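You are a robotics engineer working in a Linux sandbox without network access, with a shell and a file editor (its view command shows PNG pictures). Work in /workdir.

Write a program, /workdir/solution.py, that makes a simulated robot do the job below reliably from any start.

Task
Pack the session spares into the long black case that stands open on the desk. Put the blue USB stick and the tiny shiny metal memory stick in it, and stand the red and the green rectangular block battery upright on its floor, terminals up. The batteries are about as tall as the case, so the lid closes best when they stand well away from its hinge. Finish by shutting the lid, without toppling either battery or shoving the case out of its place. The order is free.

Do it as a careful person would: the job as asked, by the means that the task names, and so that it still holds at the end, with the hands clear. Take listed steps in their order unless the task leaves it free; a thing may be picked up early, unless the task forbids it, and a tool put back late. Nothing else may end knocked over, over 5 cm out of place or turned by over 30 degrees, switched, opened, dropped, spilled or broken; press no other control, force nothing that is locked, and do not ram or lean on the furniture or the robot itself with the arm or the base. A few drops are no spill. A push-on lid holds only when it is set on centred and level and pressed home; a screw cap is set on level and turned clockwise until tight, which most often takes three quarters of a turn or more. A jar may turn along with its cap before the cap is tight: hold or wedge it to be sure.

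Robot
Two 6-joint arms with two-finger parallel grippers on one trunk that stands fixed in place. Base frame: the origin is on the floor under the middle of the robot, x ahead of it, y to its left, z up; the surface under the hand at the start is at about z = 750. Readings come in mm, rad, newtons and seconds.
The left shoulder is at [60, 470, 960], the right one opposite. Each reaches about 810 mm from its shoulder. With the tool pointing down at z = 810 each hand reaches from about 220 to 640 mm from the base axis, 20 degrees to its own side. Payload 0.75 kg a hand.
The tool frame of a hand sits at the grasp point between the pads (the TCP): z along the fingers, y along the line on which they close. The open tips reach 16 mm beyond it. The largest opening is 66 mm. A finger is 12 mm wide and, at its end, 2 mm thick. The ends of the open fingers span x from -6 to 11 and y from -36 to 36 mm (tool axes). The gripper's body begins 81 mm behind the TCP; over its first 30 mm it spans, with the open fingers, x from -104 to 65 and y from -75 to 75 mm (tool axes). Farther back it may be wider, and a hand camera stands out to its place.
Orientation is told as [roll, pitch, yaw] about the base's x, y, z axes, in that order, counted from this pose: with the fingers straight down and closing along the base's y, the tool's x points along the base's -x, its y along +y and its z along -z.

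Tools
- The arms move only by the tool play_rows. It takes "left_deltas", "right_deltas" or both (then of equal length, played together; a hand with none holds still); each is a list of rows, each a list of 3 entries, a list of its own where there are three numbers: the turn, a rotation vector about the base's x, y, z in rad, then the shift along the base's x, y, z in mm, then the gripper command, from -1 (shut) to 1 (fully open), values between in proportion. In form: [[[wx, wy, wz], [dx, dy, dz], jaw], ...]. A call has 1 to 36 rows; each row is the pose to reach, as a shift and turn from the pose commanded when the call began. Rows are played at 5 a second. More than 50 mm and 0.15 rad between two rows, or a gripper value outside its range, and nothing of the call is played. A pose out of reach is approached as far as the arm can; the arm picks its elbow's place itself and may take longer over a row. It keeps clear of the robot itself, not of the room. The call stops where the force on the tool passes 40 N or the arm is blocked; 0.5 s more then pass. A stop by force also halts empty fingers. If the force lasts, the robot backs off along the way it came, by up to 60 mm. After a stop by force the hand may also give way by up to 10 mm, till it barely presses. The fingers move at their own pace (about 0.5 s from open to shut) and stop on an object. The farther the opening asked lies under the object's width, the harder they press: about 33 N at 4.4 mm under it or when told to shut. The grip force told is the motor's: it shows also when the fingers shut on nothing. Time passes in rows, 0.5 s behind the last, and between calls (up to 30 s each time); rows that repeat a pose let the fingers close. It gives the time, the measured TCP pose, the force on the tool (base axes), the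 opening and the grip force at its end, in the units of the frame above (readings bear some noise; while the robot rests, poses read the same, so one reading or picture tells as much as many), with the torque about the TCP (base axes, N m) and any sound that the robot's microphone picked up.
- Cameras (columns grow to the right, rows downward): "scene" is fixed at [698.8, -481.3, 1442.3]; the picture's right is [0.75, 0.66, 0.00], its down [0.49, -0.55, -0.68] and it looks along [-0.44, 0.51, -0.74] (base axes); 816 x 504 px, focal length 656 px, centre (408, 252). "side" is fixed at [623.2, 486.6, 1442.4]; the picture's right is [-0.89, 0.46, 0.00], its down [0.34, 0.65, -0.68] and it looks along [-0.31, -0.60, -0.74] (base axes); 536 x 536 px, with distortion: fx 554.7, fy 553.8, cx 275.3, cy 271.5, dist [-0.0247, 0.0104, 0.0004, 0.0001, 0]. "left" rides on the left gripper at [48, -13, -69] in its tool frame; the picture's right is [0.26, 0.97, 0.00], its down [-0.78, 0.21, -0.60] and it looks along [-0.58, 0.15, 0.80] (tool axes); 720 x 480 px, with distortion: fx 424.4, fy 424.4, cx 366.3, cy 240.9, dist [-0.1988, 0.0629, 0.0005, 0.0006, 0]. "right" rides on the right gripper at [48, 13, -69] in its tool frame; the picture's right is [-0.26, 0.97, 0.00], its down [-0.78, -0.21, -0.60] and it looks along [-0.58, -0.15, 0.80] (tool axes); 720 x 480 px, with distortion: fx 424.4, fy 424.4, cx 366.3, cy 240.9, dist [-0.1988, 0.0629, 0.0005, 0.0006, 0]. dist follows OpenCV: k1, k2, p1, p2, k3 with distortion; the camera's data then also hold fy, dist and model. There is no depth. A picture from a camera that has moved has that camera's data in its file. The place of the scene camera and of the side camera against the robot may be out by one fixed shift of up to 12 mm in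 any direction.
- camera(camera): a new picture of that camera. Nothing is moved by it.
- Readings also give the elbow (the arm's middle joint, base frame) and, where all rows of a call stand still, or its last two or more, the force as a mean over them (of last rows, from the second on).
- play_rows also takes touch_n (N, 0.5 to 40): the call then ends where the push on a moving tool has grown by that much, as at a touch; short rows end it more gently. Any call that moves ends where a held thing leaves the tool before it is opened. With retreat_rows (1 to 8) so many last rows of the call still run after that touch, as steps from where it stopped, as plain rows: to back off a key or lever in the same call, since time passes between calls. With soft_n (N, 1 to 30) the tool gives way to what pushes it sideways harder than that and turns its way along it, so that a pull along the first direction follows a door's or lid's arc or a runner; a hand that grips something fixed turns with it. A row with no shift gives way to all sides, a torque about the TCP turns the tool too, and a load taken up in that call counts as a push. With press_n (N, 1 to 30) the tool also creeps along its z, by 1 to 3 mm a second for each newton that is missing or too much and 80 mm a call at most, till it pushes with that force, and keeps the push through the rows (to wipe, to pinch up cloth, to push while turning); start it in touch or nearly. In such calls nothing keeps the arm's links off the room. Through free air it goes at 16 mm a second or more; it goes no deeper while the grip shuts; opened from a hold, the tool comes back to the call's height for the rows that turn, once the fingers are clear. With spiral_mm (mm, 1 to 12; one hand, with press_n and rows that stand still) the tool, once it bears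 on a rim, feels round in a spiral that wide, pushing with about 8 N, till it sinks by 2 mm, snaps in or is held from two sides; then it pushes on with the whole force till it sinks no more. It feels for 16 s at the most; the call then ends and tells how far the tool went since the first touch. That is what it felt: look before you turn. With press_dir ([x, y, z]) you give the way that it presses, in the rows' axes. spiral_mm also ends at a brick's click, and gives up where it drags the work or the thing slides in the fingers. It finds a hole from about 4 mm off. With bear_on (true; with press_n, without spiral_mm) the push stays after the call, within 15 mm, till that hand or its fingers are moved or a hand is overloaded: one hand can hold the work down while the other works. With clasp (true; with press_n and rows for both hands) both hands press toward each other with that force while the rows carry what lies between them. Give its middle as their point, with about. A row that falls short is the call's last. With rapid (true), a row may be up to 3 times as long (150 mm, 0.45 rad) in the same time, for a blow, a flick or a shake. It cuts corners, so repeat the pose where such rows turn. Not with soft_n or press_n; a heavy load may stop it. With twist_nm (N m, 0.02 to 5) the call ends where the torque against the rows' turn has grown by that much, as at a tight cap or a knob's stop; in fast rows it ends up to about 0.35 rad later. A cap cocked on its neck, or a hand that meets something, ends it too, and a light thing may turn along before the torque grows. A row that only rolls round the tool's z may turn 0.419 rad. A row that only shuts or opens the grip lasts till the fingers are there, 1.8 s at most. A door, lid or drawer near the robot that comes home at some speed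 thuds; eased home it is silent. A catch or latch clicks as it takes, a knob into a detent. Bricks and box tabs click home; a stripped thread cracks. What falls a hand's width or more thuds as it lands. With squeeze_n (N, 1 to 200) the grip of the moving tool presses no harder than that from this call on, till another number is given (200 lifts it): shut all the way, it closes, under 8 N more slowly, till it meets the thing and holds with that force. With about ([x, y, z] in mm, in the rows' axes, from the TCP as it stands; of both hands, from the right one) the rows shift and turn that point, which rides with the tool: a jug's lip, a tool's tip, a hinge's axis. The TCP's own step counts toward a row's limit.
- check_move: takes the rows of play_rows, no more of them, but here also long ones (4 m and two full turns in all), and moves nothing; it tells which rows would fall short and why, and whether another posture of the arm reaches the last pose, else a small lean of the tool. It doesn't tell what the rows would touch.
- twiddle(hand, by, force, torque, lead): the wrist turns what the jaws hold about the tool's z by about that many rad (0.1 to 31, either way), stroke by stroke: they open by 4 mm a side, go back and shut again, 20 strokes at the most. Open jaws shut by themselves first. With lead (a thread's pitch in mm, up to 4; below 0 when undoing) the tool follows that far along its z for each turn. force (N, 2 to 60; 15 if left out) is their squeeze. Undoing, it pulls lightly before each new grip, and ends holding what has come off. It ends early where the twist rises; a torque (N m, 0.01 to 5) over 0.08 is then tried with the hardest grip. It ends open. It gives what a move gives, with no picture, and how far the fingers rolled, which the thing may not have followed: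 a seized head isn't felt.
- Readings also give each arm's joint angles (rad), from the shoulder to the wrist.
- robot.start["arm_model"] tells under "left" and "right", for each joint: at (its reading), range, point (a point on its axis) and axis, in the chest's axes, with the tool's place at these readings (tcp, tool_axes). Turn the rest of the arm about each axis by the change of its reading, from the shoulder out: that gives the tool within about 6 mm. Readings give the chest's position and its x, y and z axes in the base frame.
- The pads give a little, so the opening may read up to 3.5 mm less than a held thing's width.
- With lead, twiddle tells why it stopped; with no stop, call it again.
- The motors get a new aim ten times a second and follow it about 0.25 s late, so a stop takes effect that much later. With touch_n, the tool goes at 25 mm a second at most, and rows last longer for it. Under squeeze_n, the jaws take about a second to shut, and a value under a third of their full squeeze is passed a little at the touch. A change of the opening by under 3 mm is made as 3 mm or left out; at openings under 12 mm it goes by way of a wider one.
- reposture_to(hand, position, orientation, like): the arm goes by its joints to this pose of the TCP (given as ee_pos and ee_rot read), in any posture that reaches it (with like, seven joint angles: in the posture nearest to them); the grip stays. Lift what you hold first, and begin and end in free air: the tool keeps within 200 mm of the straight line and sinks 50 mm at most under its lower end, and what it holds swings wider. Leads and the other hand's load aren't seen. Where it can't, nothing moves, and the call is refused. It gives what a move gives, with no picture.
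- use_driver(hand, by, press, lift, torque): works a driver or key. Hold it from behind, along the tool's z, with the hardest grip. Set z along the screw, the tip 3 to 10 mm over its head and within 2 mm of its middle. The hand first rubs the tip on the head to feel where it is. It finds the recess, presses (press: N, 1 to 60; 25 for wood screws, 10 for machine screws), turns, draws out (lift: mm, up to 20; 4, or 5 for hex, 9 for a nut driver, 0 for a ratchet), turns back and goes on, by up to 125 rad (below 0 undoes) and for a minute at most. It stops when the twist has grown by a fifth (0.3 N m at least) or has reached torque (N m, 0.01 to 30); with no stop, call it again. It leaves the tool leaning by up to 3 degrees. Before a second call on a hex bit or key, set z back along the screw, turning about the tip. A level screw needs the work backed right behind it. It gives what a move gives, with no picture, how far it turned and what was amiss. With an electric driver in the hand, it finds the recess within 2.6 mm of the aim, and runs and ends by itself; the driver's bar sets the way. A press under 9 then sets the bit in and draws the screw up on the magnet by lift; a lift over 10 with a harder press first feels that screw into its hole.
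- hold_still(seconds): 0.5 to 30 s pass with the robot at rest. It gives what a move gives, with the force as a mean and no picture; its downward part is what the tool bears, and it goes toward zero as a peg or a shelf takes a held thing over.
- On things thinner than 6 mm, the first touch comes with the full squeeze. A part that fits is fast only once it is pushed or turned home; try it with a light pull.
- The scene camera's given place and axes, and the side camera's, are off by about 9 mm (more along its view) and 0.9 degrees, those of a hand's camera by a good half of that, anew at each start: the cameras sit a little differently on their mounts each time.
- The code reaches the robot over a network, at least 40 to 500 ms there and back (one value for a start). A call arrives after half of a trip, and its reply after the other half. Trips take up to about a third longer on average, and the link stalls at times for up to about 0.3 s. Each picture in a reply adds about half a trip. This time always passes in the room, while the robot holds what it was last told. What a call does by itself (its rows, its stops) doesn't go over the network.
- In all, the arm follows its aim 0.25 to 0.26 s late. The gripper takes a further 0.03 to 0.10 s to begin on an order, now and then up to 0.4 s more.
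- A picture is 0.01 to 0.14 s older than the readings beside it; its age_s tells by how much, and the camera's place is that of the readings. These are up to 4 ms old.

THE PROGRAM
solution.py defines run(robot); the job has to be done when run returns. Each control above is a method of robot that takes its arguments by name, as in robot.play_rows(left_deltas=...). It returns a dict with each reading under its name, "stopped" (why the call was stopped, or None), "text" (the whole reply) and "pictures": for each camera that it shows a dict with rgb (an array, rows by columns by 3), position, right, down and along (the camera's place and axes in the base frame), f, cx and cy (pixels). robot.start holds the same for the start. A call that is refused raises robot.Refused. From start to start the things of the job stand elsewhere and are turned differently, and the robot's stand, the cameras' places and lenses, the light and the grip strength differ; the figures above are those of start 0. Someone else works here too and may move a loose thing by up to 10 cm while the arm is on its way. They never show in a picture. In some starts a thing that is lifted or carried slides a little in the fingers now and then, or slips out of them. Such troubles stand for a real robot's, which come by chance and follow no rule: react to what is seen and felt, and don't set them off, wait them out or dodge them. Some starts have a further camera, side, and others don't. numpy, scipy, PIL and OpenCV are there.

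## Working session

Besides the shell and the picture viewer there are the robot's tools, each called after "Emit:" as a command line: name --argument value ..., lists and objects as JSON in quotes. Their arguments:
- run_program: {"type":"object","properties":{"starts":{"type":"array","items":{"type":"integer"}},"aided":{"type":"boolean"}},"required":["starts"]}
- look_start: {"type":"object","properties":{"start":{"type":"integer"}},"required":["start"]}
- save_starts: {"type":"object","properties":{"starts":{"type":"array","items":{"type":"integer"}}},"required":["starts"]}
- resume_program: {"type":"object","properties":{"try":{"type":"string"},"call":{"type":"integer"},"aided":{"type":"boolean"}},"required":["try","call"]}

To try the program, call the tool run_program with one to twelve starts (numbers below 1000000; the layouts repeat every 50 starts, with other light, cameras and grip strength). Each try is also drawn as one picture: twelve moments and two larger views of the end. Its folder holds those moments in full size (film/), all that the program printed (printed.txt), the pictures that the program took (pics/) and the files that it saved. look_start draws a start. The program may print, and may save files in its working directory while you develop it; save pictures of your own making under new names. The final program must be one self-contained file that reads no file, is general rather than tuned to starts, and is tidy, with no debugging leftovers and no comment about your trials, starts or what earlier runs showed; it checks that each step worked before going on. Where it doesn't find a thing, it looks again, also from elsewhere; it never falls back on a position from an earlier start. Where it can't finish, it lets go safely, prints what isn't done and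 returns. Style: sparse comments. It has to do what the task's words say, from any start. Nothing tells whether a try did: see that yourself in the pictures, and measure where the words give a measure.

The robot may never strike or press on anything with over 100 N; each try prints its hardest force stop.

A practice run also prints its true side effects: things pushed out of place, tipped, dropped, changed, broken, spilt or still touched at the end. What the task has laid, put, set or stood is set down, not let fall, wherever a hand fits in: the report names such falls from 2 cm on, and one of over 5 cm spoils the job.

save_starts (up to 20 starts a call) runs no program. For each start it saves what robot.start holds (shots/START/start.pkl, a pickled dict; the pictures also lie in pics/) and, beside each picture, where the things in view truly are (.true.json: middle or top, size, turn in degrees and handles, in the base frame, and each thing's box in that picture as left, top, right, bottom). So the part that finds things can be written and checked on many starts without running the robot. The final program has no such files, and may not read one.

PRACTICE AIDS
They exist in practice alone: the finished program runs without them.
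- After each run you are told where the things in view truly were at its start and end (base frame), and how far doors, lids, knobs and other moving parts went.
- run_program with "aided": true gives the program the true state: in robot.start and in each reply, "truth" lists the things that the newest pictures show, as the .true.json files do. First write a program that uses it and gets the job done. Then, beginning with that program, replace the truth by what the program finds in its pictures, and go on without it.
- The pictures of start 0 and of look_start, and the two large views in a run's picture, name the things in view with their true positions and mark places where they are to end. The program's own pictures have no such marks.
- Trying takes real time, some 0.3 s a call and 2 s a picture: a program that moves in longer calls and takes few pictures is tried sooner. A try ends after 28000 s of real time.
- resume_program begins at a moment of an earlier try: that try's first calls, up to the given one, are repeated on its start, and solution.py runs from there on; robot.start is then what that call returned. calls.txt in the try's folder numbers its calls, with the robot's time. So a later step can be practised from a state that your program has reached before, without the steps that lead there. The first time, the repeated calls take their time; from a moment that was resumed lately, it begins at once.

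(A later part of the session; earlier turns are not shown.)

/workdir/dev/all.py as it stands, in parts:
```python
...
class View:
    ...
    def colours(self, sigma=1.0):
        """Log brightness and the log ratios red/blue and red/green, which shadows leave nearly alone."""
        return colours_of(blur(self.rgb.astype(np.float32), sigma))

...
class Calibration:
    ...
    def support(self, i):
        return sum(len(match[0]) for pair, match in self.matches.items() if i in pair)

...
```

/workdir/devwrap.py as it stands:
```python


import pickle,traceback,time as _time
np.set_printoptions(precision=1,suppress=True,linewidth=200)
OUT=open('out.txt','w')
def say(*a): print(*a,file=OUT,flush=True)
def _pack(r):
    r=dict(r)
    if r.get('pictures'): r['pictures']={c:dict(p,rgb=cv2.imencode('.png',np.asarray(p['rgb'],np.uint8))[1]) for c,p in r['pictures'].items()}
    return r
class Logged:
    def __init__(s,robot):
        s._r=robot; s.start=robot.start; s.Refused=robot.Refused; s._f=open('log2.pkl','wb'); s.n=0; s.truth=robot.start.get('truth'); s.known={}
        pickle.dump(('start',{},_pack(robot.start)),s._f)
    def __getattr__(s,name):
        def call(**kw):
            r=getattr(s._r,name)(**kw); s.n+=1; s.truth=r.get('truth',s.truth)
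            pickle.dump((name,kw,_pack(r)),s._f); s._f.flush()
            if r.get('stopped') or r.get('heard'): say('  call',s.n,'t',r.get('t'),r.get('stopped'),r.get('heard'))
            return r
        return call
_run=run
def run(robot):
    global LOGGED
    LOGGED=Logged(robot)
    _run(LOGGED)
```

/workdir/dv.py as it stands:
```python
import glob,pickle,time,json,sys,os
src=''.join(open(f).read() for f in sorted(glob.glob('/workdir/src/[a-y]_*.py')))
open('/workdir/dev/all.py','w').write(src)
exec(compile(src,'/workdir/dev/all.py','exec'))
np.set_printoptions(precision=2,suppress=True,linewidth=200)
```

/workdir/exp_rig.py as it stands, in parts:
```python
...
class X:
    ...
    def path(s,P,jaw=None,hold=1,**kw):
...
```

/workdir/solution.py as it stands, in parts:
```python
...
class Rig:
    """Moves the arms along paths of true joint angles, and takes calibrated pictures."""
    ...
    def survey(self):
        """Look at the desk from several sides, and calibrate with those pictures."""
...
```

```bash
cd /workdir && cat runs/008_start2/out.txt
```

```text
left [ 1.2  1.1 -1.6] [-2.4  3.5 -5.8] 1 [ 0.6 -0.8 -0.5] [ 4.1 -1.8  4.1] [7.8, -3.4, -6.1]
right [-0.4 -1.6 -2.8] [ 2.   9.5 -0.8] 3 [-0.2 -1.2 -0.1] [-0.8  4.9  0.5] [-6.9, -1.6, 0.6]
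left [-0.5 -0.4  0.5] [ 0.4  0.9 -0.7] 0 [-0.5 -0.4  0.5] [ 0.4  0.9 -0.7] [3.4, -2.3, 5.6]
right [ 0.3 -1.  -0.6] [-0.1  3.   0.3] 3 [-1.1  0.1 -0.8] [-1.4  5.7 -2.7] [-13.1, -4.7, 1.9]
left [-1.2  0.9 -1.5] [-3.1  6.   2.1] 1 [ 0.2 -0.1  0.7] [ 6.9 -2.   0.7] [-1.9, 2.8, -9.0]
right [ 2.2 -0.8  0.1] [ 4.2  0.6 -1.9] 1 [-0.4  0.8  0.7] [-1.4 -4.3 -2.2] [15.8, 6.7, -1.1]
left [-1.7 -0.5  0.7] [-4.4  6.5 -0.7] 1 [ 1.   0.1 -0.1] [0.3 1.  2.7] [-16.9, 7.4, -0.4]
right [-1.1 -1.1 -0.8] [ 0.5 -2.1  0.1] 2 [ 0.4 -0.4 -0.9] [-0.8  0.6 -6.9] [17.6, 6.8, -0.8]
left [ 1.1  1.  -1.4] [ 3.1  0.9 -1.7] 1 [ 0.1 -0.4  0.1] [ 1.9 -1.9 -1.7] [17.2, -7.2, -2.4]
right [-1.2  0.4 -0.3] [-0.7  0.5  2.1] 1 [-1.   0.2  0.1] [2.2 0.7 1.8] [0.3, 1.1, -2.6]
```

```bash
cd /workdir && cat > e5.py <<'E'


def run(robot):
    rig=Rig(robot); rig.calibration.restart=lambda:0; rig.survey()
E
cat src/[a-c]_*.py e5.py devwrap.py > solution.py
```

```text
(no output)
```

Emit:
run_program --starts '[13,23,27,22,38,11,31,6,7,36,12,1]' --aided true

```text
start 13: the program ran to its end; ended at 20 s after 14 calls; force stops 0; side effects: none; picture: runs/009_start13/film.png
truly, at the start (base frame, mm): usb stick middle [385.0, -244.0, 754.0], turned 114.0 degrees; microphone case inside top [430.0, 0.0, 755.0], turned -90.0 degrees; memory stick middle [533.0, -59.0, 752.0], turned -102.0 degrees; block battery middle [420.0, 219.0, 774.0], turned 11.0 degrees; block battery middle [510.0, 239.0, 774.0], turned 129.0 degrees; microphone case lid middle [505.0, 0.0, 848.0], turned to 115.0 degrees (shut 0.0, open 115.0); microphone case middle [430.0, 0.0, 776.0], turned -90.0 degrees; percussion shaker middle [665.0, 185.0, 805.0], turned -90.0 degrees; cassette middle [655.0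, 290.0, 755.0], turned -96.0 degrees; touch stylus middle [640.0, 50.0, 754.0], turned -85.0 degrees; screen cleaning pad middle [735.0, 70.0, 764.0], turned -98.0 degrees; rechargeable battery middle [750.0, 239.0, 761.0], turned 0.0 degrees; cassette middle [670.0, 420.0, 755.0], turned -86.0 degrees
truly, at the end (base frame, mm): usb stick middle [385.0, -244.0, 754.0], turned 114.0 degrees; microphone case inside top [430.0, 0.0, 755.0], turned -90.0 degrees; memory stick middle [533.0, -59.0, 752.0], turned -102.0 degrees; block battery middle [420.0, 219.0, 774.0], turned 11.0 degrees; block battery middle [510.0, 239.0, 774.0], turned 129.0 degrees; microphone case lid middle [505.0, 0.0, 848.0], turned to 115.0 degrees (shut 0.0, open 115.0); microfibre cloth middle [521.0, -549.0, 753.0], its own corners [[355.0, -379.0, 753.0], [353.0, -703.0, 754.0], [676.0, -711.0, 753.0], [678.0, -388.0, 755.0]], 100% lying open; cassette middle [655.0, 290.0, 755.0], turned -96.0 degrees; cassette middle [670.0, 420.0, 755.0], turned -86.0 degrees; percussion shaker middle [665.0, 185.0, 805.0], turned -90.0 degrees; mug middle [675.0, 570.0, 797.0], turned 50.0 degrees; microphone case middle [430.0, 0.0, 776.0], turned -90.0 degrees
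truly, parts that move: microphone case lid turns from 0 (shut) to 115 (open) degrees: 115 at the start, 115 to 115 on the way, 115 at the end

start 23: the program ran to its end; ended at 16 s after 14 calls; force stops 0; side effects: none; picture: runs/009_start23/film.png
truly, at the start (base frame, mm): usb stick middle [468.0, -355.0, 754.0], turned 80.0 degrees; microphone case inside top [480.0, -50.0, 755.0], turned -90.0 degrees; memory stick middle [573.0, -109.0, 752.0], turned -138.0 degrees; block battery middle [482.0, 173.0, 774.0], turned -151.0 degrees; block battery middle [507.0, 129.0, 774.0], turned 59.0 degrees; microphone case lid middle [555.0, -50.0, 848.0], turned to 115.0 degrees (shut 0.0, open 115.0); microphone case middle [480.0, -50.0, 776.0], turned -90.0 degrees; percussion shaker middle [715.0, 135.0, 805.0], turned -90.0 degrees
truly, at the end (base frame, mm): usb stick middle [468.0, -355.0, 754.0], turned 80.0 degrees; microphone case inside top [480.0, -50.0, 755.0], turned -90.0 degrees; memory stick middle [573.0, -109.0, 752.0], turned -138.0 degrees; block battery middle [482.0, 173.0, 774.0], turned -151.0 degrees; block battery middle [507.0, 129.0, 774.0], turned 59.0 degrees; microphone case lid middle [555.0, -50.0, 848.0], turned to 115.0 degrees (shut 0.0, open 115.0); microfibre cloth middle [570.0, -599.0, 753.0], its own corners [[405.0, -430.0, 753.0], [403.0, -753.0, 754.0], [726.0, -761.0, 753.0], [728.0, -438.0, 755.0]], 100% lying open; microphone case middle [480.0, -50.0, 776.0], turned -90.0 degrees; cassette middle [720.0, 370.0, 755.0], turned -86.0 degrees; mug middle [725.0, 520.0, 797.0], turned 50.0 degrees
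truly, parts that move: microphone case lid turns from 0 (shut) to 115 (open) degrees: 115 at the start, 115 to 115 on the way, 115 at the end

start 27: the program ran to its end; ended at 17 s after 14 calls; force stops 0; side effects: none; picture: runs/009_start27/film.png
truly, at the start (base frame, mm): usb stick middle [525.0, -307.0, 754.0], turned 47.0 degrees; microphone case inside top [430.0, -50.0, 755.0], turned -90.0 degrees; memory stick middle [514.0, -152.0, 752.0], turned 119.0 degrees; block battery middle [405.0, 172.0, 774.0], turned 88.0 degrees; block battery middle [563.0, 96.0, 774.0], turned -72.0 degrees; microphone case lid middle [505.0, -50.0, 848.0], turned to 115.0 degrees (shut 0.0, open 115.0); microphone case middle [430.0, -50.0, 776.0], turned -90.0 degrees; percussion shaker middle [665.0, 135.0, 805.0], turned -90.0 degrees; touch stylus middle [640.0, 0.0, 754.0], turned -85.0 degrees; microfibre cloth middle [521.0, -599.0, 753.0], its own corners [[355.0, -429.0, 753.0], [353.0, -753.0, 754.0], [676.0, -761.0, 753.0], [678.0, -438.0, 755.0]], 100% lying open; left control key middle [438.0, -978.0, 758.0], slid to -0.0 (shut 0.0, open 2.0); left shift key middle [457.0, -986.0, 759.0], slid to -0.0 (shut 0.0, open 2.0); function key middle [438.0, -1001.0, 758.0], slid to -0.0 (shut 0.0, open 2.0); cassette middle [655.0, 240.0, 755.0], turned -96.0 degrees; caps lock key middle [475.0, -981.0, 759.0], slid to -0.0 (shut 0.0, open 2.0); tab key middle [494.0, -979.0, 760.0], slid to -0.0 (shut 0.0, open 2.0)
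truly, at the end (base frame, mm): usb stick middle [525.0, -307.0, 754.0], turned 47.0 degrees; microphone case inside top [430.0, -50.0, 755.0], turned -90.0 degrees; memory stick middle [514.0, -152.0, 752.0], turned 119.0 degrees; block battery middle [405.0, 172.0, 774.0], turned 88.0 degrees; block battery middle [563.0, 96.0, 774.0], turned -72.0 degrees; microphone case lid middle [505.0, -50.0, 848.0], turned to 115.0 degrees (shut 0.0, open 115.0); microfibre cloth middle [521.0, -599.0, 753.0], its own corners [[355.0, -429.0, 753.0], [353.0, -753.0, 754.0], [676.0, -761.0, 753.0], [678.0, -438.0, 755.0]], 100% lying open; microphone case middle [430.0, -50.0, 776.0], turned -90.0 degrees; cassette middle [670.0, 370.0, 755.0], turned -86.0 degrees; mug middle [675.0, 520.0, 797.0], turned 50.0 degrees; cassette middle [655.0, 240.0, 755.0], turned -96.0 degrees
truly, parts that move: microphone case lid turns from 0 (shut) to 115 (open) degrees: 115 at the start, 115 to 115 on the way, 115 at the end; left control key slides from 0 (shut) to 2 (open) mm: -0 at the start, -0 to -0 on the way, -0 at the end; left shift key slides from 0 (shut) to 2 (open) mm: -0 at the start, -0 to -0 on the way, -0 at the end; function key slides from 0 (shut) to 2 (open) mm: -0 at the start, -0 to -0 on the way, -0 at the end; caps lock key slides from 0 (shut) to 2 (open) mm: -0 at the start, -0 to -0 on the way, -0 at the end; tab key slides from 0 (shut) to 2 (open) mm: -0 at the start, -0 to -0 on the way, -0 at the end

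start 22: the program ran to its end; ended at 15 s after 14 calls; force stops 0; side effects: none; picture: runs/009_start22/film.png
truly, at the start (base frame, mm): usb stick middle [408.0, -263.0, 754.0], turned 1.0 degrees; microphone case inside top [430.0, -50.0, 755.0], turned -90.0 degrees; memory stick middle [554.0, -162.0, 752.0], turned -176.0 degrees; block battery middle [376.0, 83.0, 774.0], turned 172.0 degrees; block battery middle [449.0, 195.0, 774.0], turned -19.0 degrees; microphone case lid middle [505.0, -50.0, 848.0], turned to 115.0 degrees (shut 0.0, open 115.0); microphone case middle [430.0, -50.0, 776.0], turned -90.0 degrees
truly, at the end (base frame, mm): usb stick middle [408.0, -263.0, 754.0], turned 1.0 degrees; memory stick middle [554.0, -162.0, 752.0], turned -176.0 degrees; block battery middle [376.0, 83.0, 774.0], turned 172.0 degrees; block battery middle [449.0, 195.0, 774.0], turned -19.0 degrees; microphone case lid middle [505.0, -50.0, 848.0], turned to 115.0 degrees (shut 0.0, open 115.0); microfibre cloth middle [520.0, -599.0, 753.0], its own corners [[355.0, -430.0, 753.0], [353.0, -753.0, 754.0], [676.0, -761.0, 753.0], [678.0, -438.0, 755.0]], 100% lying open; microphone case middle [430.0, -50.0, 776.0], turned -90.0 degrees; cassette middle [670.0, 370.0, 755.0], turned -86.0 degrees; mug middle [675.0, 520.0, 797.0], turned 50.0 degrees; cassette middle [655.0, 240.0, 755.0], turned -96.0 degrees
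truly, parts that move: microphone case lid turns from 0 (shut) to 115 (open) degrees: 115 at the start, 115 to 115 on the way, 115 at the end

start 38: the program ran to its end; ended at 14 s after 14 calls; force stops 0; side effects: none; picture: runs/009_start38/film.png
truly, at the start (base frame, mm): usb stick middle [487.0, -222.0, 754.0], turned 146.0 degrees; microphone case inside top [480.0, 0.0, 755.0], turned -90.0 degrees; memory stick middle [602.0, -123.0, 752.0], turned -86.0 degrees; block battery middle [507.0, 238.0, 774.0], turned 151.0 degrees; block battery middle [551.0, 140.0, 774.0], turned 3.0 degrees; microphone case lid middle [555.0, 0.0, 848.0], turned to 115.0 degrees (shut 0.0, open 115.0); microphone case middle [480.0, 0.0, 776.0], turned -90.0 degrees; percussion shaker middle [715.0, 185.0, 805.0], turned -90.0 degrees; cassette middle [705.0, 290.0, 755.0], turned -96.0 degrees; touch stylus middle [690.0, 50.0, 754.0], turned -85.0 degrees
truly, at the end (base frame, mm): usb stick middle [487.0, -222.0, 754.0], turned 146.0 degrees; microphone case inside top [480.0, 0.0, 755.0], turned -90.0 degrees; memory stick middle [602.0, -123.0, 752.0], turned -86.0 degrees; block battery middle [507.0, 238.0, 774.0], turned 151.0 degrees; block battery middle [551.0, 140.0, 774.0], turned 3.0 degrees; microphone case lid middle [555.0, 0.0, 848.0], turned to 115.0 degrees (shut 0.0, open 115.0); microfibre cloth middle [571.0, -549.0, 753.0], its own corners [[405.0, -379.0, 753.0], [403.0, -703.0, 754.0], [726.0, -711.0, 753.0], [728.0, -388.0, 755.0]], 100% lying open; cassette middle [705.0, 290.0, 755.0], turned -96.0 degrees
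truly, parts that move: microphone case lid turns from 0 (shut) to 115 (open) degrees: 115 at the start, 115 to 115 on the way, 115 at the end

start 11: the program ran to its end; ended at 15 s after 14 calls; force stops 0; side effects: none; picture: runs/009_start11/film.png
truly, at the start (base frame, mm): usb stick middle [574.0, -227.0, 754.0], turned -159.0 degrees; microphone case inside top [430.0, 0.0, 755.0], turned -90.0 degrees; memory stick middle [408.0, -135.0, 752.0], turned 18.0 degrees; block battery middle [462.0, 145.0, 774.0], turned -151.0 degrees; block battery middle [585.0, 99.0, 774.0], turned -76.0 degrees; microphone case lid middle [505.0, 0.0, 848.0], turned to 115.0 degrees (shut 0.0, open 115.0); microphone case middle [430.0, 0.0, 776.0], turned -90.0 degrees; percussion shaker middle [665.0, 185.0, 805.0], turned -90.0 degrees; touch stylus middle [640.0, 50.0, 754.0], turned -85.0 degrees
truly, at the end (base frame, mm): usb stick middle [574.0, -227.0, 754.0], turned -159.0 degrees; microphone case inside top [430.0, 0.0, 755.0], turned -90.0 degrees; memory stick middle [408.0, -135.0, 752.0], turned 18.0 degrees; block battery middle [462.0, 145.0, 774.0], turned -151.0 degrees; block battery middle [585.0, 99.0, 774.0], turned -76.0 degrees; microphone case lid middle [505.0, 0.0, 848.0], turned to 115.0 degrees (shut 0.0, open 115.0); microfibre cloth middle [521.0, -549.0, 753.0], its own corners [[355.0, -379.0, 753.0], [353.0, -703.0, 754.0], [676.0, -711.0, 753.0], [678.0, -388.0, 755.0]], 100% lying open; cassette middle [655.0, 290.0, 755.0], turned -96.0 degrees; cassette middle [670.0, 420.0, 755.0], turned -86.0 degrees; percussion shaker middle [665.0, 185.0, 805.0], turned -90.0 degrees; mug middle [675.0, 570.0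, 797.0], turned 50.0 degrees; microphone case middle [430.0, 0.0, 776.0], turned -90.0 degrees
truly, parts that move: microphone case lid turns from 0 (shut) to 115 (open) degrees: 115 at the start, 115 to 115 on the way, 115 at the end

start 31: the program ran to its end; ended at 18 s after 14 calls; force stops 0; side effects: none; picture: runs/009_start31/film.png
truly, at the start (base frame, mm): usb stick middle [380.0, -82.0, 754.0], turned 178.0 degrees; microphone case inside top [280.0, 50.0, 755.0], turned -90.0 degrees; memory stick middle [334.0, -219.0, 752.0], turned -40.0 degrees; block battery middle [279.0, 204.0, 774.0], turned -72.0 degrees; block battery middle [449.0, 219.0, 774.0], turned -133.0 degrees; microphone case lid middle [355.0, 50.0, 848.0], turned to 115.0 degrees (shut 0.0, open 115.0); microphone case middle [280.0, 50.0, 776.0], turned -90.0 degrees; percussion shaker middle [515.0, 235.0, 805.0], turned -90.0 degrees; touch stylus middle [490.0, 100.0, 754.0], turned -85.0 degrees; yellow patch lead middle [580.0, -114.0, 769.0]; red patch lead middle [588.0, -37.0, 769.0]; cassette middle [505.0, 340.0, 755.0], turned -96.0 degrees; screen cleaning pad middle [585.0, 120.0, 764.0], turned -98.0 degrees; green patch lead middle [599.0, -216.0, 771.0]; rechargeable battery middle [600.0, 289.0, 761.0], turned 0.0 degrees
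truly, at the end (base frame, mm): usb stick middle [380.0, -82.0, 754.0], turned 178.0 degrees; microphone case inside top [280.0, 50.0, 755.0], turned -90.0 degrees; memory stick middle [334.0, -219.0, 752.0], turned -40.0 degrees; block battery middle [279.0, 204.0, 774.0], turned -72.0 degrees; block battery middle [449.0, 219.0, 774.0], turned -133.0 degrees; microphone case lid middle [355.0, 50.0, 848.0], turned to 115.0 degrees (shut 0.0, open 115.0); microfibre cloth middle [371.0, -499.0, 753.0], its own corners [[205.0, -329.0, 753.0], [203.0, -653.0, 754.0], [526.0, -661.0, 753.0], [528.0, -338.0, 755.0]], 100% lying open; cassette middle [505.0, 340.0, 755.0], turned -96.0 degrees; percussion shaker middle [515.0, 235.0, 805.0], turned -90.0 degrees; cassette middle [520.0, 470.0, 755.0], turned -86.0 degrees; rechargeable battery middle [600.0, 351.0, 761.0], turned 0.0 degrees; tape stop key middle [622.0, 426.0, 795.0], slid to -0.0 (shut 0.0, open 4.0); mug middle [525.0, 620.0, 797.0], turned 50.0 degrees; rechargeable battery middle [600.0, 319.0, 761.0], turned 0.0 degrees; battery tray middle [600.0, 320.0, 758.0], turned -90.0 degrees; rechargeable battery middle [600.0, 289.0, 761.0], turned 0.0 degrees
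truly, parts that move: microphone case lid turns from 0 (shut) to 115 (open) degrees: 115 at the start, 115 to 115 on the way, 115 at the end; headphone level knob turns from 0 (shut) to 270 (open) degrees: 0 at the start, 0 to 0 on the way, 0 at the end; tape stop key slides from 0 (shut) to 4 (open) mm: -0 at the start, -0 to -0 on the way, -0 at the end

start 6: the program ran to its end; ended at 16 s after 14 calls; force stops 0; side effects: none; picture: runs/009_start6/film.png
truly, at the start (base frame, mm): usb stick middle [452.0, -206.0, 754.0], turned 27.0 degrees; microphone case inside top [380.0, 0.0, 755.0], turned -90.0 degrees; memory stick middle [416.0, -329.0, 752.0], turned 60.0 degrees; block battery middle [417.0, 145.0, 774.0], turned 59.0 degrees; block battery middle [551.0, 89.0, 774.0], turned 100.0 degrees; microphone case lid middle [455.0, 0.0, 848.0], turned to 115.0 degrees (shut 0.0, open 115.0); microphone case middle [380.0, 0.0, 776.0], turned -90.0 degrees; percussion shaker middle [615.0, 185.0, 805.0], turned -90.0 degrees; touch stylus middle [590.0, 49.0, 754.0], turned -85.0 degrees; cassette middle [605.0, 290.0, 755.0], turned -96.0 degrees; screen cleaning pad middle [685.0, 70.0, 764.0], turned -98.0 degrees
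truly, at the end (base frame, mm): usb stick middle [452.0, -206.0, 754.0], turned 27.0 degrees; memory stick middle [416.0, -329.0, 752.0], turned 60.0 degrees; block battery middle [417.0, 145.0, 774.0], turned 59.0 degrees; block battery middle [551.0, 89.0, 774.0], turned 100.0 degrees; microphone case lid middle [455.0, 0.0, 848.0], turned to 115.0 degrees (shut 0.0, open 115.0); microfibre cloth middle [470.0, -549.0, 753.0], its own corners [[305.0, -380.0, 753.0], [303.0, -703.0, 754.0], [626.0, -711.0, 753.0], [628.0, -388.0, 755.0]], 100% lying open; cassette middle [605.0, 290.0, 755.0], turned -96.0 degrees; cassette middle [620.0, 420.0, 755.0], turned -86.0 degrees; percussion shaker middle [615.0, 185.0, 805.0], turned -90.0 degrees; mug middle [625.0, 570.0, 797.0], turned 50.0 degrees; microphone case middle [380.0, 0.0, 776.0], turned -90.0 degrees; tape stop key middle [722.0, 376.0, 795.0], slid to -0.0 (shut 0.0, open 4.0); rechargeable battery middle [700.0, 300.0, 761.0], turned 0.0 degrees; tape play key middle [722.0, 420.0, 795.0], slid to -0.0 (shut 0.0, open 4.0); green patch lead middle [699.0, -266.0, 771.0]; lid middle [630.0, 690.0, 960.0], turned -90.0 degrees
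truly, parts that move: microphone case lid turns from 0 (shut) to 115 (open) degrees: 115 at the start, 115 to 115 on the way, 115 at the end; tape stop key slides from 0 (shut) to 4 (open) mm: -0 at the start, -0 to -0 on the way, -0 at the end; tape play key slides from 0 (shut) to 4 (open) mm: -0 at the start, -0 to -0 on the way, -0 at the end

start 7: the program ran to its end; ended at 14 s after 14 calls; force stops 0; side effects: none; picture: runs/009_start7/film.png
truly, at the start (base frame, mm): usb stick middle [324.0, -273.0, 754.0], turned -46.0 degrees; microphone case inside top [380.0, 0.0, 755.0], turned -90.0 degrees; memory stick middle [431.0, -213.0, 752.0], turned 50.0 degrees; block battery middle [318.0, 142.0, 774.0], turned -99.0 degrees; block battery middle [524.0, 94.0, 774.0], turned -133.0 degrees; microphone case lid middle [455.0, 0.0, 848.0], turned to 115.0 degrees (shut 0.0, open 115.0); microphone case middle [380.0, 0.0, 776.0], turned -90.0 degrees; percussion shaker middle [615.0, 185.0, 805.0], turned -90.0 degrees; touch stylus middle [590.0, 50.0, 754.0], turned -85.0 degrees
truly, at the end (base frame, mm): usb stick middle [324.0, -273.0, 754.0], turned -46.0 degrees; microphone case inside top [380.0, 0.0, 755.0], turned -90.0 degrees; memory stick middle [431.0, -213.0, 752.0], turned 50.0 degrees; block battery middle [318.0, 142.0, 774.0], turned -99.0 degrees; block battery middle [524.0, 94.0, 774.0], turned -133.0 degrees; microphone case lid middle [455.0, 0.0, 848.0], turned to 115.0 degrees (shut 0.0, open 115.0); microfibre cloth middle [471.0, -549.0, 753.0], its own corners [[305.0, -379.0, 753.0], [303.0, -703.0, 754.0], [626.0, -711.0, 753.0], [628.0, -388.0, 755.0]], 100% lying open; cassette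 middle [605.0, 290.0, 755.0], turned -96.0 degrees; cassette middle [620.0, 420.0, 755.0], turned -86.0 degrees; mug middle [625.0, 570.0, 797.0], turned 50.0 degrees; percussion shaker middle [615.0, 185.0, 805.0], turned -90.0 degrees; microphone case middle [380.0, 0.0, 776.0], turned -90.0 degrees; tape play key middle [722.0, 420.0, 795.0], slid to -0.0 (shut 0.0, open 4.0); rechargeable battery middle [700.0, 301.0, 761.0], turned 0.0 degrees; green patch lead middle [699.0, -266.0, 771.0]; tape rewind key middle [722.0, 464.0, 795.0], slid to -0.0 (shut 0.0, open 4.0)
truly, parts that move: microphone case lid turns from 0 (shut) to 115 (open) degrees: 115 at the start, 115 to 115 on the way, 115 at the end; tape stop key slides from 0 (shut) to 4 (open) mm: -0 at the start, -0 to -0 on the way, -0 at the end; tape play key slides from 0 (shut) to 4 (open) mm: -0 at the start, -0 to -0 on the way, -0 at the end; tape rewind key slides from 0 (shut) to 4 (open) mm: -0 at the start, -0 to -0 on the way, -0 at the end

start 36: the program ran to its end; ended at 14 s after 14 calls; force stops 0; side effects: none; picture: runs/009_start36/film.png
truly, at the start (base frame, mm): usb stick middle [505.0, -171.0, 754.0], turned 101.0 degrees; microphone case inside top [380.0, 0.0, 755.0], turned -90.0 degrees; memory stick middle [476.0, -258.0, 752.0], turned -51.0 degrees; block battery middle [421.0, 157.0, 774.0], turned 61.0 degrees; block battery middle [502.0, 100.0, 774.0], turned 90.0 degrees; microphone case lid middle [455.0, 0.0, 848.0], turned to 115.0 degrees (shut 0.0, open 115.0); microphone case middle [380.0, 0.0, 776.0], turned -90.0 degrees; percussion shaker middle [615.0, 185.0, 805.0], turned -90.0 degrees; touch stylus middle [590.0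, 49.0, 754.0], turned -85.0 degrees; yellow patch lead middle [680.0, -164.0, 769.0]; cassette middle [605.0, 290.0, 755.0], turned -96.0 degrees; red patch lead middle [688.0, -87.0, 769.0]
truly, at the end (base frame, mm): usb stick middle [505.0, -171.0, 754.0], turned 101.0 degrees; microphone case inside top [380.0, 0.0, 755.0], turned -90.0 degrees; memory stick middle [476.0, -258.0, 752.0], turned -51.0 degrees; block battery middle [421.0, 157.0, 774.0], turned 61.0 degrees; block battery middle [502.0, 100.0, 774.0], turned 90.0 degrees; microphone case lid middle [455.0, 0.0, 848.0], turned to 115.0 degrees (shut 0.0, open 115.0); microfibre cloth middle [470.0, -549.0, 753.0], its own corners [[305.0, -380.0, 753.0], [303.0, -703.0, 754.0], [626.0, -711.0, 753.0], [628.0, -388.0, 755.0]], 100% lying open; cassette middle [605.0, 290.0, 755.0], turned -96.0 degrees; cassette middle [620.0, 420.0, 755.0], turned -86.0 degrees; mug middle [625.0, 570.0, 797.0], turned 50.0 degrees; percussion shaker middle [615.0, 185.0, 805.0], turned -90.0 degrees; microphone case middle [380.0, 0.0, 776.0], turned -90.0 degrees; tape stop key middle [722.0, 376.0, 795.0], slid to -0.0 (shut 0.0, open 4.0); green patch lead middle [699.0, -266.0, 771.0]; rechargeable battery middle [700.0, 300.0, 761.0], turned 0.0 degrees; headphone lead middle [724.0, -352.0, 786.0]
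truly, parts that move: microphone case lid turns from 0 (shut) to 115 (open) degrees: 115 at the start, 115 to 115 on the way, 115 at the end; tape stop key slides from 0 (shut) to 4 (open) mm: -0 at the start, -0 to -0 on the way, -0 at the end

start 12: the program ran to its end; ended at 22 s after 14 calls; force stops 0; side effects: none; picture: runs/009_start12/film.png
truly, at the start (base frame, mm): usb stick middle [427.0, -337.0, 754.0], turned 169.0 degrees; microphone case inside top [480.0, -50.0, 755.0], turned -90.0 degrees; memory stick middle [597.0, -203.0, 752.0], turned 121.0 degrees; block battery middle [463.0, 179.0, 774.0], turned -10.0 degrees; block battery middle [522.0, 145.0, 774.0], turned -171.0 degrees; microphone case lid middle [555.0, -50.0, 848.0], turned to 115.0 degrees (shut 0.0, open 115.0); microphone case middle [480.0, -50.0, 776.0], turned -90.0 degrees; percussion shaker middle [715.0, 135.0, 805.0], turned -90.0 degrees; touch stylus middle [690.0, -1.0, 754.0], turned -85.0 degrees
truly, at the end (base frame, mm): usb stick middle [427.0, -337.0, 754.0], turned 169.0 degrees; microphone case inside top [480.0, -50.0, 755.0], turned -90.0 degrees; memory stick middle [597.0, -203.0, 752.0], turned 121.0 degrees; block battery middle [463.0, 179.0, 774.0], turned -10.0 degrees; block battery middle [522.0, 145.0, 774.0], turned -171.0 degrees; microphone case lid middle [555.0, -50.0, 848.0], turned to 115.0 degrees (shut 0.0, open 115.0); microfibre cloth middle [570.0, -599.0, 753.0], its own corners [[405.0, -430.0, 753.0], [403.0, -753.0, 754.0], [726.0, -761.0, 753.0], [728.0, -438.0, 755.0]], 100% lying open; microphone case middle [480.0, -50.0, 776.0], turned -90.0 degrees
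truly, parts that move: microphone case lid turns from 0 (shut) to 115 (open) degrees: 115 at the start, 115 to 115 on the way, 115 at the end

start 1: the program ran to its end; ended at 17 s after 14 calls; force stops 0; side effects: none; picture: runs/009_start1/film.png
truly, at the start (base frame, mm): usb stick middle [443.0, -202.0, 754.0], turned -78.0 degrees; microphone case inside top [480.0, 0.0, 755.0], turned -90.0 degrees; memory stick middle [587.0, -253.0, 752.0], turned 20.0 degrees; block battery middle [414.0, 247.0, 774.0], turned -137.0 degrees; block battery middle [615.0, 158.0, 774.0], turned -10.0 degrees; microphone case lid middle [555.0, 0.0, 848.0], turned to 115.0 degrees (shut 0.0, open 115.0); microphone case middle [480.0, 0.0, 776.0], turned -90.0 degrees; percussion shaker middle [715.0, 185.0, 805.0], turned -90.0 degrees
truly, at the end (base frame, mm): usb stick middle [443.0, -202.0, 754.0], turned -78.0 degrees; microphone case inside top [480.0, 0.0, 755.0], turned -90.0 degrees; memory stick middle [587.0, -253.0, 752.0], turned 20.0 degrees; block battery middle [414.0, 247.0, 774.0], turned -137.0 degrees; block battery middle [615.0, 158.0, 774.0], turned -10.0 degrees; microphone case lid middle [555.0, 0.0, 848.0], turned to 115.0 degrees (shut 0.0, open 115.0); microfibre cloth middle [570.0, -549.0, 753.0], its own corners [[405.0, -380.0, 753.0], [403.0, -703.0, 754.0], [726.0, -711.0, 753.0], [728.0, -388.0, 755.0]], 100% lying open; cassette middle [705.0, 290.0, 755.0], turned -96.0 degrees
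truly, parts that move: microphone case lid turns from 0 (shut) to 115 (open) degrees: 115 at the start, 115 to 115 on the way, 115 at the end
```

```bash
cd /workdir && cat >> dv.py <<'E'
def load_log(run):
    L=[]
    with open(f'/workdir/runs/{run}/log2.pkl','rb') as f:
        while 1:
            try: n,kw,r=pickle.load(f)
            except EOFError: break
            if r.get('pictures'): r['pictures']={c:dict(p,rgb=cv2.imdecode(p['rgb'],1)) for c,p in r['pictures'].items()}
            L.append((n,kw,r))
    return L
class End(BaseException): pass
class Replay:
    class Refused(Exception): pass
    def __init__(s,run,stop=None): s.L=load_log(run); s.start=s.L[0][2]; s.n=0; s.stop=stop
    def __getattr__(s,name):
        if name.startswith('_'): raise AttributeError(name)
        def call(**kw):
            s.n+=1
            if s.n>=len(s.L) or s.n==s.stop or s.L[s.n][0]!=name or kw.get('camera')!=s.L[s.n][1].get('camera'): raise End(s.n)
            return s.L[s.n][2]
        return call
def truth_of(layout):
    T={}
    for f in glob.glob(f'/workdir/shots/{layout%50}/pics/*.true.json'):
        for t in json.load(open(f))['things']: T[(t['name'],tuple(t.get('centre',t.get('top'))))]=t
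    return list(T.values())
RUNS=sorted(r.split('/')[-2] for r in glob.glob('/workdir/runs/00[89]_*/log2.pkl'))
def surveyed(run):
    f=f'/workdir/dev/rig_{run}.pkl'
    if os.path.exists(f): return pickle.load(open(f,'rb'))
    rig=Rig(Replay(run)); rig.survey(); rig.robot=None; pickle.dump(rig,open(f,'wb')); return rig
def show(ims,n,name='m'):
    ims=[np.dstack([i]*3) if i.ndim==2 else i[...,::-1] for i in ims]
    ims=[np.clip(i,0,255).astype(np.uint8) for i in ims]
    while len(ims)%n: ims.append(ims[0]*0)
    cv2.imwrite(f'/workdir/dev/{name}.png',np.vstack([np.hstack(ims[k:k+n]) for k in range(0,len(ims),n)]))
E
python3 - <<'E'
exec(open('dv.py').read())
for r in RUNS:
    t=time.time(); rig=surveyed(r); c=rig.calibration
    print(r,round(time.time()-t),[c.support(i) for i in range(len(c.views))],list(c.tips))
E
```

```text
008_start2 12 [590, 451, 471, 576, 647, 584, 438, 493, 639, 613, 1199, 1069] ['left', 'right']
009_start1 12 [507, 632, 547, 602, 594, 592, 452, 496, 546, 605, 763, 1096] ['left', 'right']
009_start11 11 [397, 642, 406, 680, 617, 567, 402, 500, 492, 598, 1087, 706] ['left', 'right']
009_start12 11 [428, 495, 417, 541, 537, 485, 506, 395, 449, 639, 539, 789] ['left', 'right']
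009_start13 11 [527, 611, 490, 508, 550, 577, 426, 490, 597, 569, 675, 1064] ['left', 'right']
009_start22 11 [482, 599, 411, 486, 587, 620, 457, 454, 476, 657, 1067, 798] ['left', 'right']
009_start23 12 [532, 532, 380, 551, 551, 603, 549, 414, 536, 678, 1042, 978] ['left', 'right']
009_start27 11 [662, 0, 458, 423, 473, 519, 445, 514, 568, 509, 1008, 763] ['left', 'right']
009_start31 13 [479, 469, 414, 455, 800, 904, 333, 465, 591, 583, 588, 663] ['left', 'right']
009_start36 13 [476, 476, 380, 474, 754, 702, 371, 568, 472, 547, 909, 917] ['left', 'right']
009_start38 11 [481, 485, 457, 474, 208, 562, 383, 436, 453, 500, 1016, 643] ['left', 'right']
009_start6 13 [546, 578, 502, 480, 628, 784, 277, 446, 583, 684, 1016, 1004] ['left', 'right']
009_start7 11 [359, 618, 313, 557, 534, 697, 373, 526, 390, 578, 990, 655] ['left', 'right']
```

```bash
cd /workdir && python3 - <<'E'
exec(open('dv.py').read())
ims=[]
for r,ks in(('009_start27',(1,5,7)),('009_start38',(4,5,7)),('009_start6',(4,6,10)),('009_start23',(5,7,10))):
    c=surveyed(r).calibration
    ims+=[cv2.resize(c.views[k].rgb,(600,400),interpolation=cv2.INTER_AREA) for k in ks]
show(ims,3)
E
```

```text
(no output)
```

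View /workdir/dev/m.png

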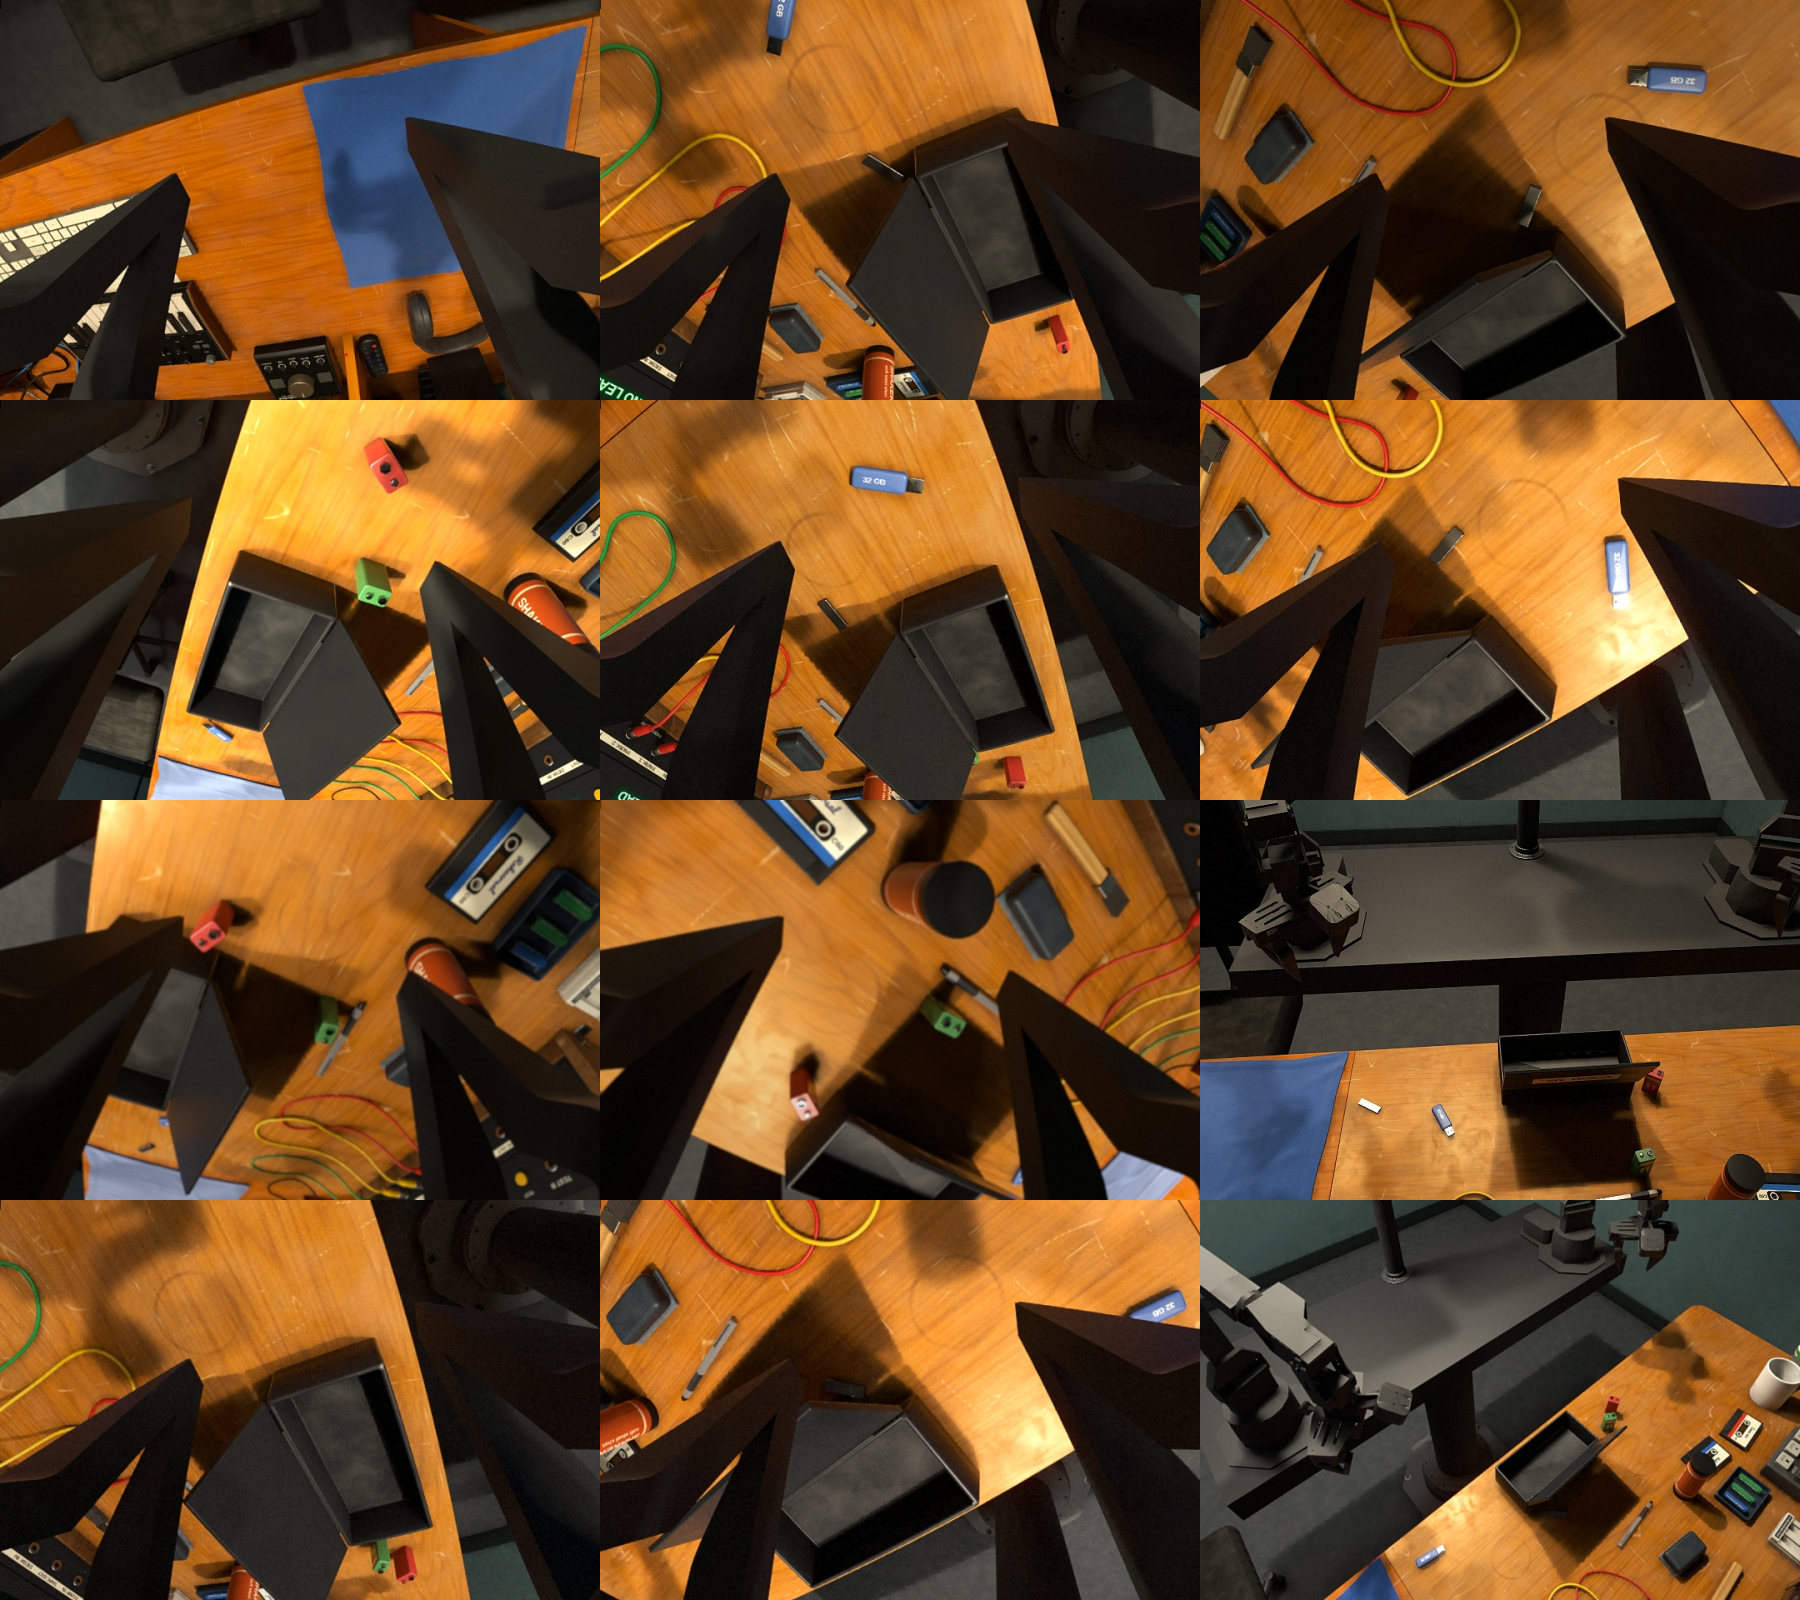

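```bash
cd /workdir && python3 - <<'E'
exec(open('dv.py').read())
P=np.array([np.r_[s['left_ee_pos'],s['right_ee_pos'],s['left_ee_rot'],s['right_ee_rot']] for s in (pickle.load(open(f'shots/{i}/start.pkl','rb')) for i in range(40))])
print(P.min(0),P.max(0),sep='\n'); print([(i,P[i,:6].round().tolist()) for i in range(40) if abs(P[i,1])>200 or abs(P[i,4])>200])
ims=[]
for r,ks in(('009_start27',(7,)),('009_start38',(4,)),('009_start6',(6,)),('009_start23',(7,)),('009_start13',(7,)),('009_start6',(10,))):
    c=surveyed(r).calibration
    for k in ks:
        v=c.views[k]; l,w,rd=v.colours(1.2)
        ims+=[cv2.resize(i,(540,360),interpolation=cv2.INTER_AREA) for i in(255*(v.rgb/255.)**.5,(w-rd)*170+30,rd*170+40)]
show(ims,3)
E
```

```text
[ 262.4    68.2   998.6   259.9  -744.    999.      0.01    0.     -0.     -0.01    0.     -0.  ]
[ 376.5   195.8  1087.5   380.4   -50.7  1125.8     0.01    0.01    0.      0.03    0.03    0.  ]
[(2, [347.0, 70.0, 999.0, 356.0, -220.0, 1035.0]), (10, [329.0, 132.0, 1021.0, 352.0, -226.0, 1078.0]), (12, [344.0, 84.0, 999.0, 362.0, -210.0, 1058.0]), (19, [337.0, 109.0, 1000.0, 364.0, -205.0, 1001.0]), (21, [282.0, 68.0, 1060.0, 291.0, -202.0, 1116.0]), (27, [340.0, 97.0, 1000.0, 300.0, -744.0, 1060.0]), (30, [337.0, 109.0, 1028.0, 357.0, -219.0, 1059.0]), (32, [265.0, 118.0, 1067.0, 326.0, -719.0, 1075.0])]
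```

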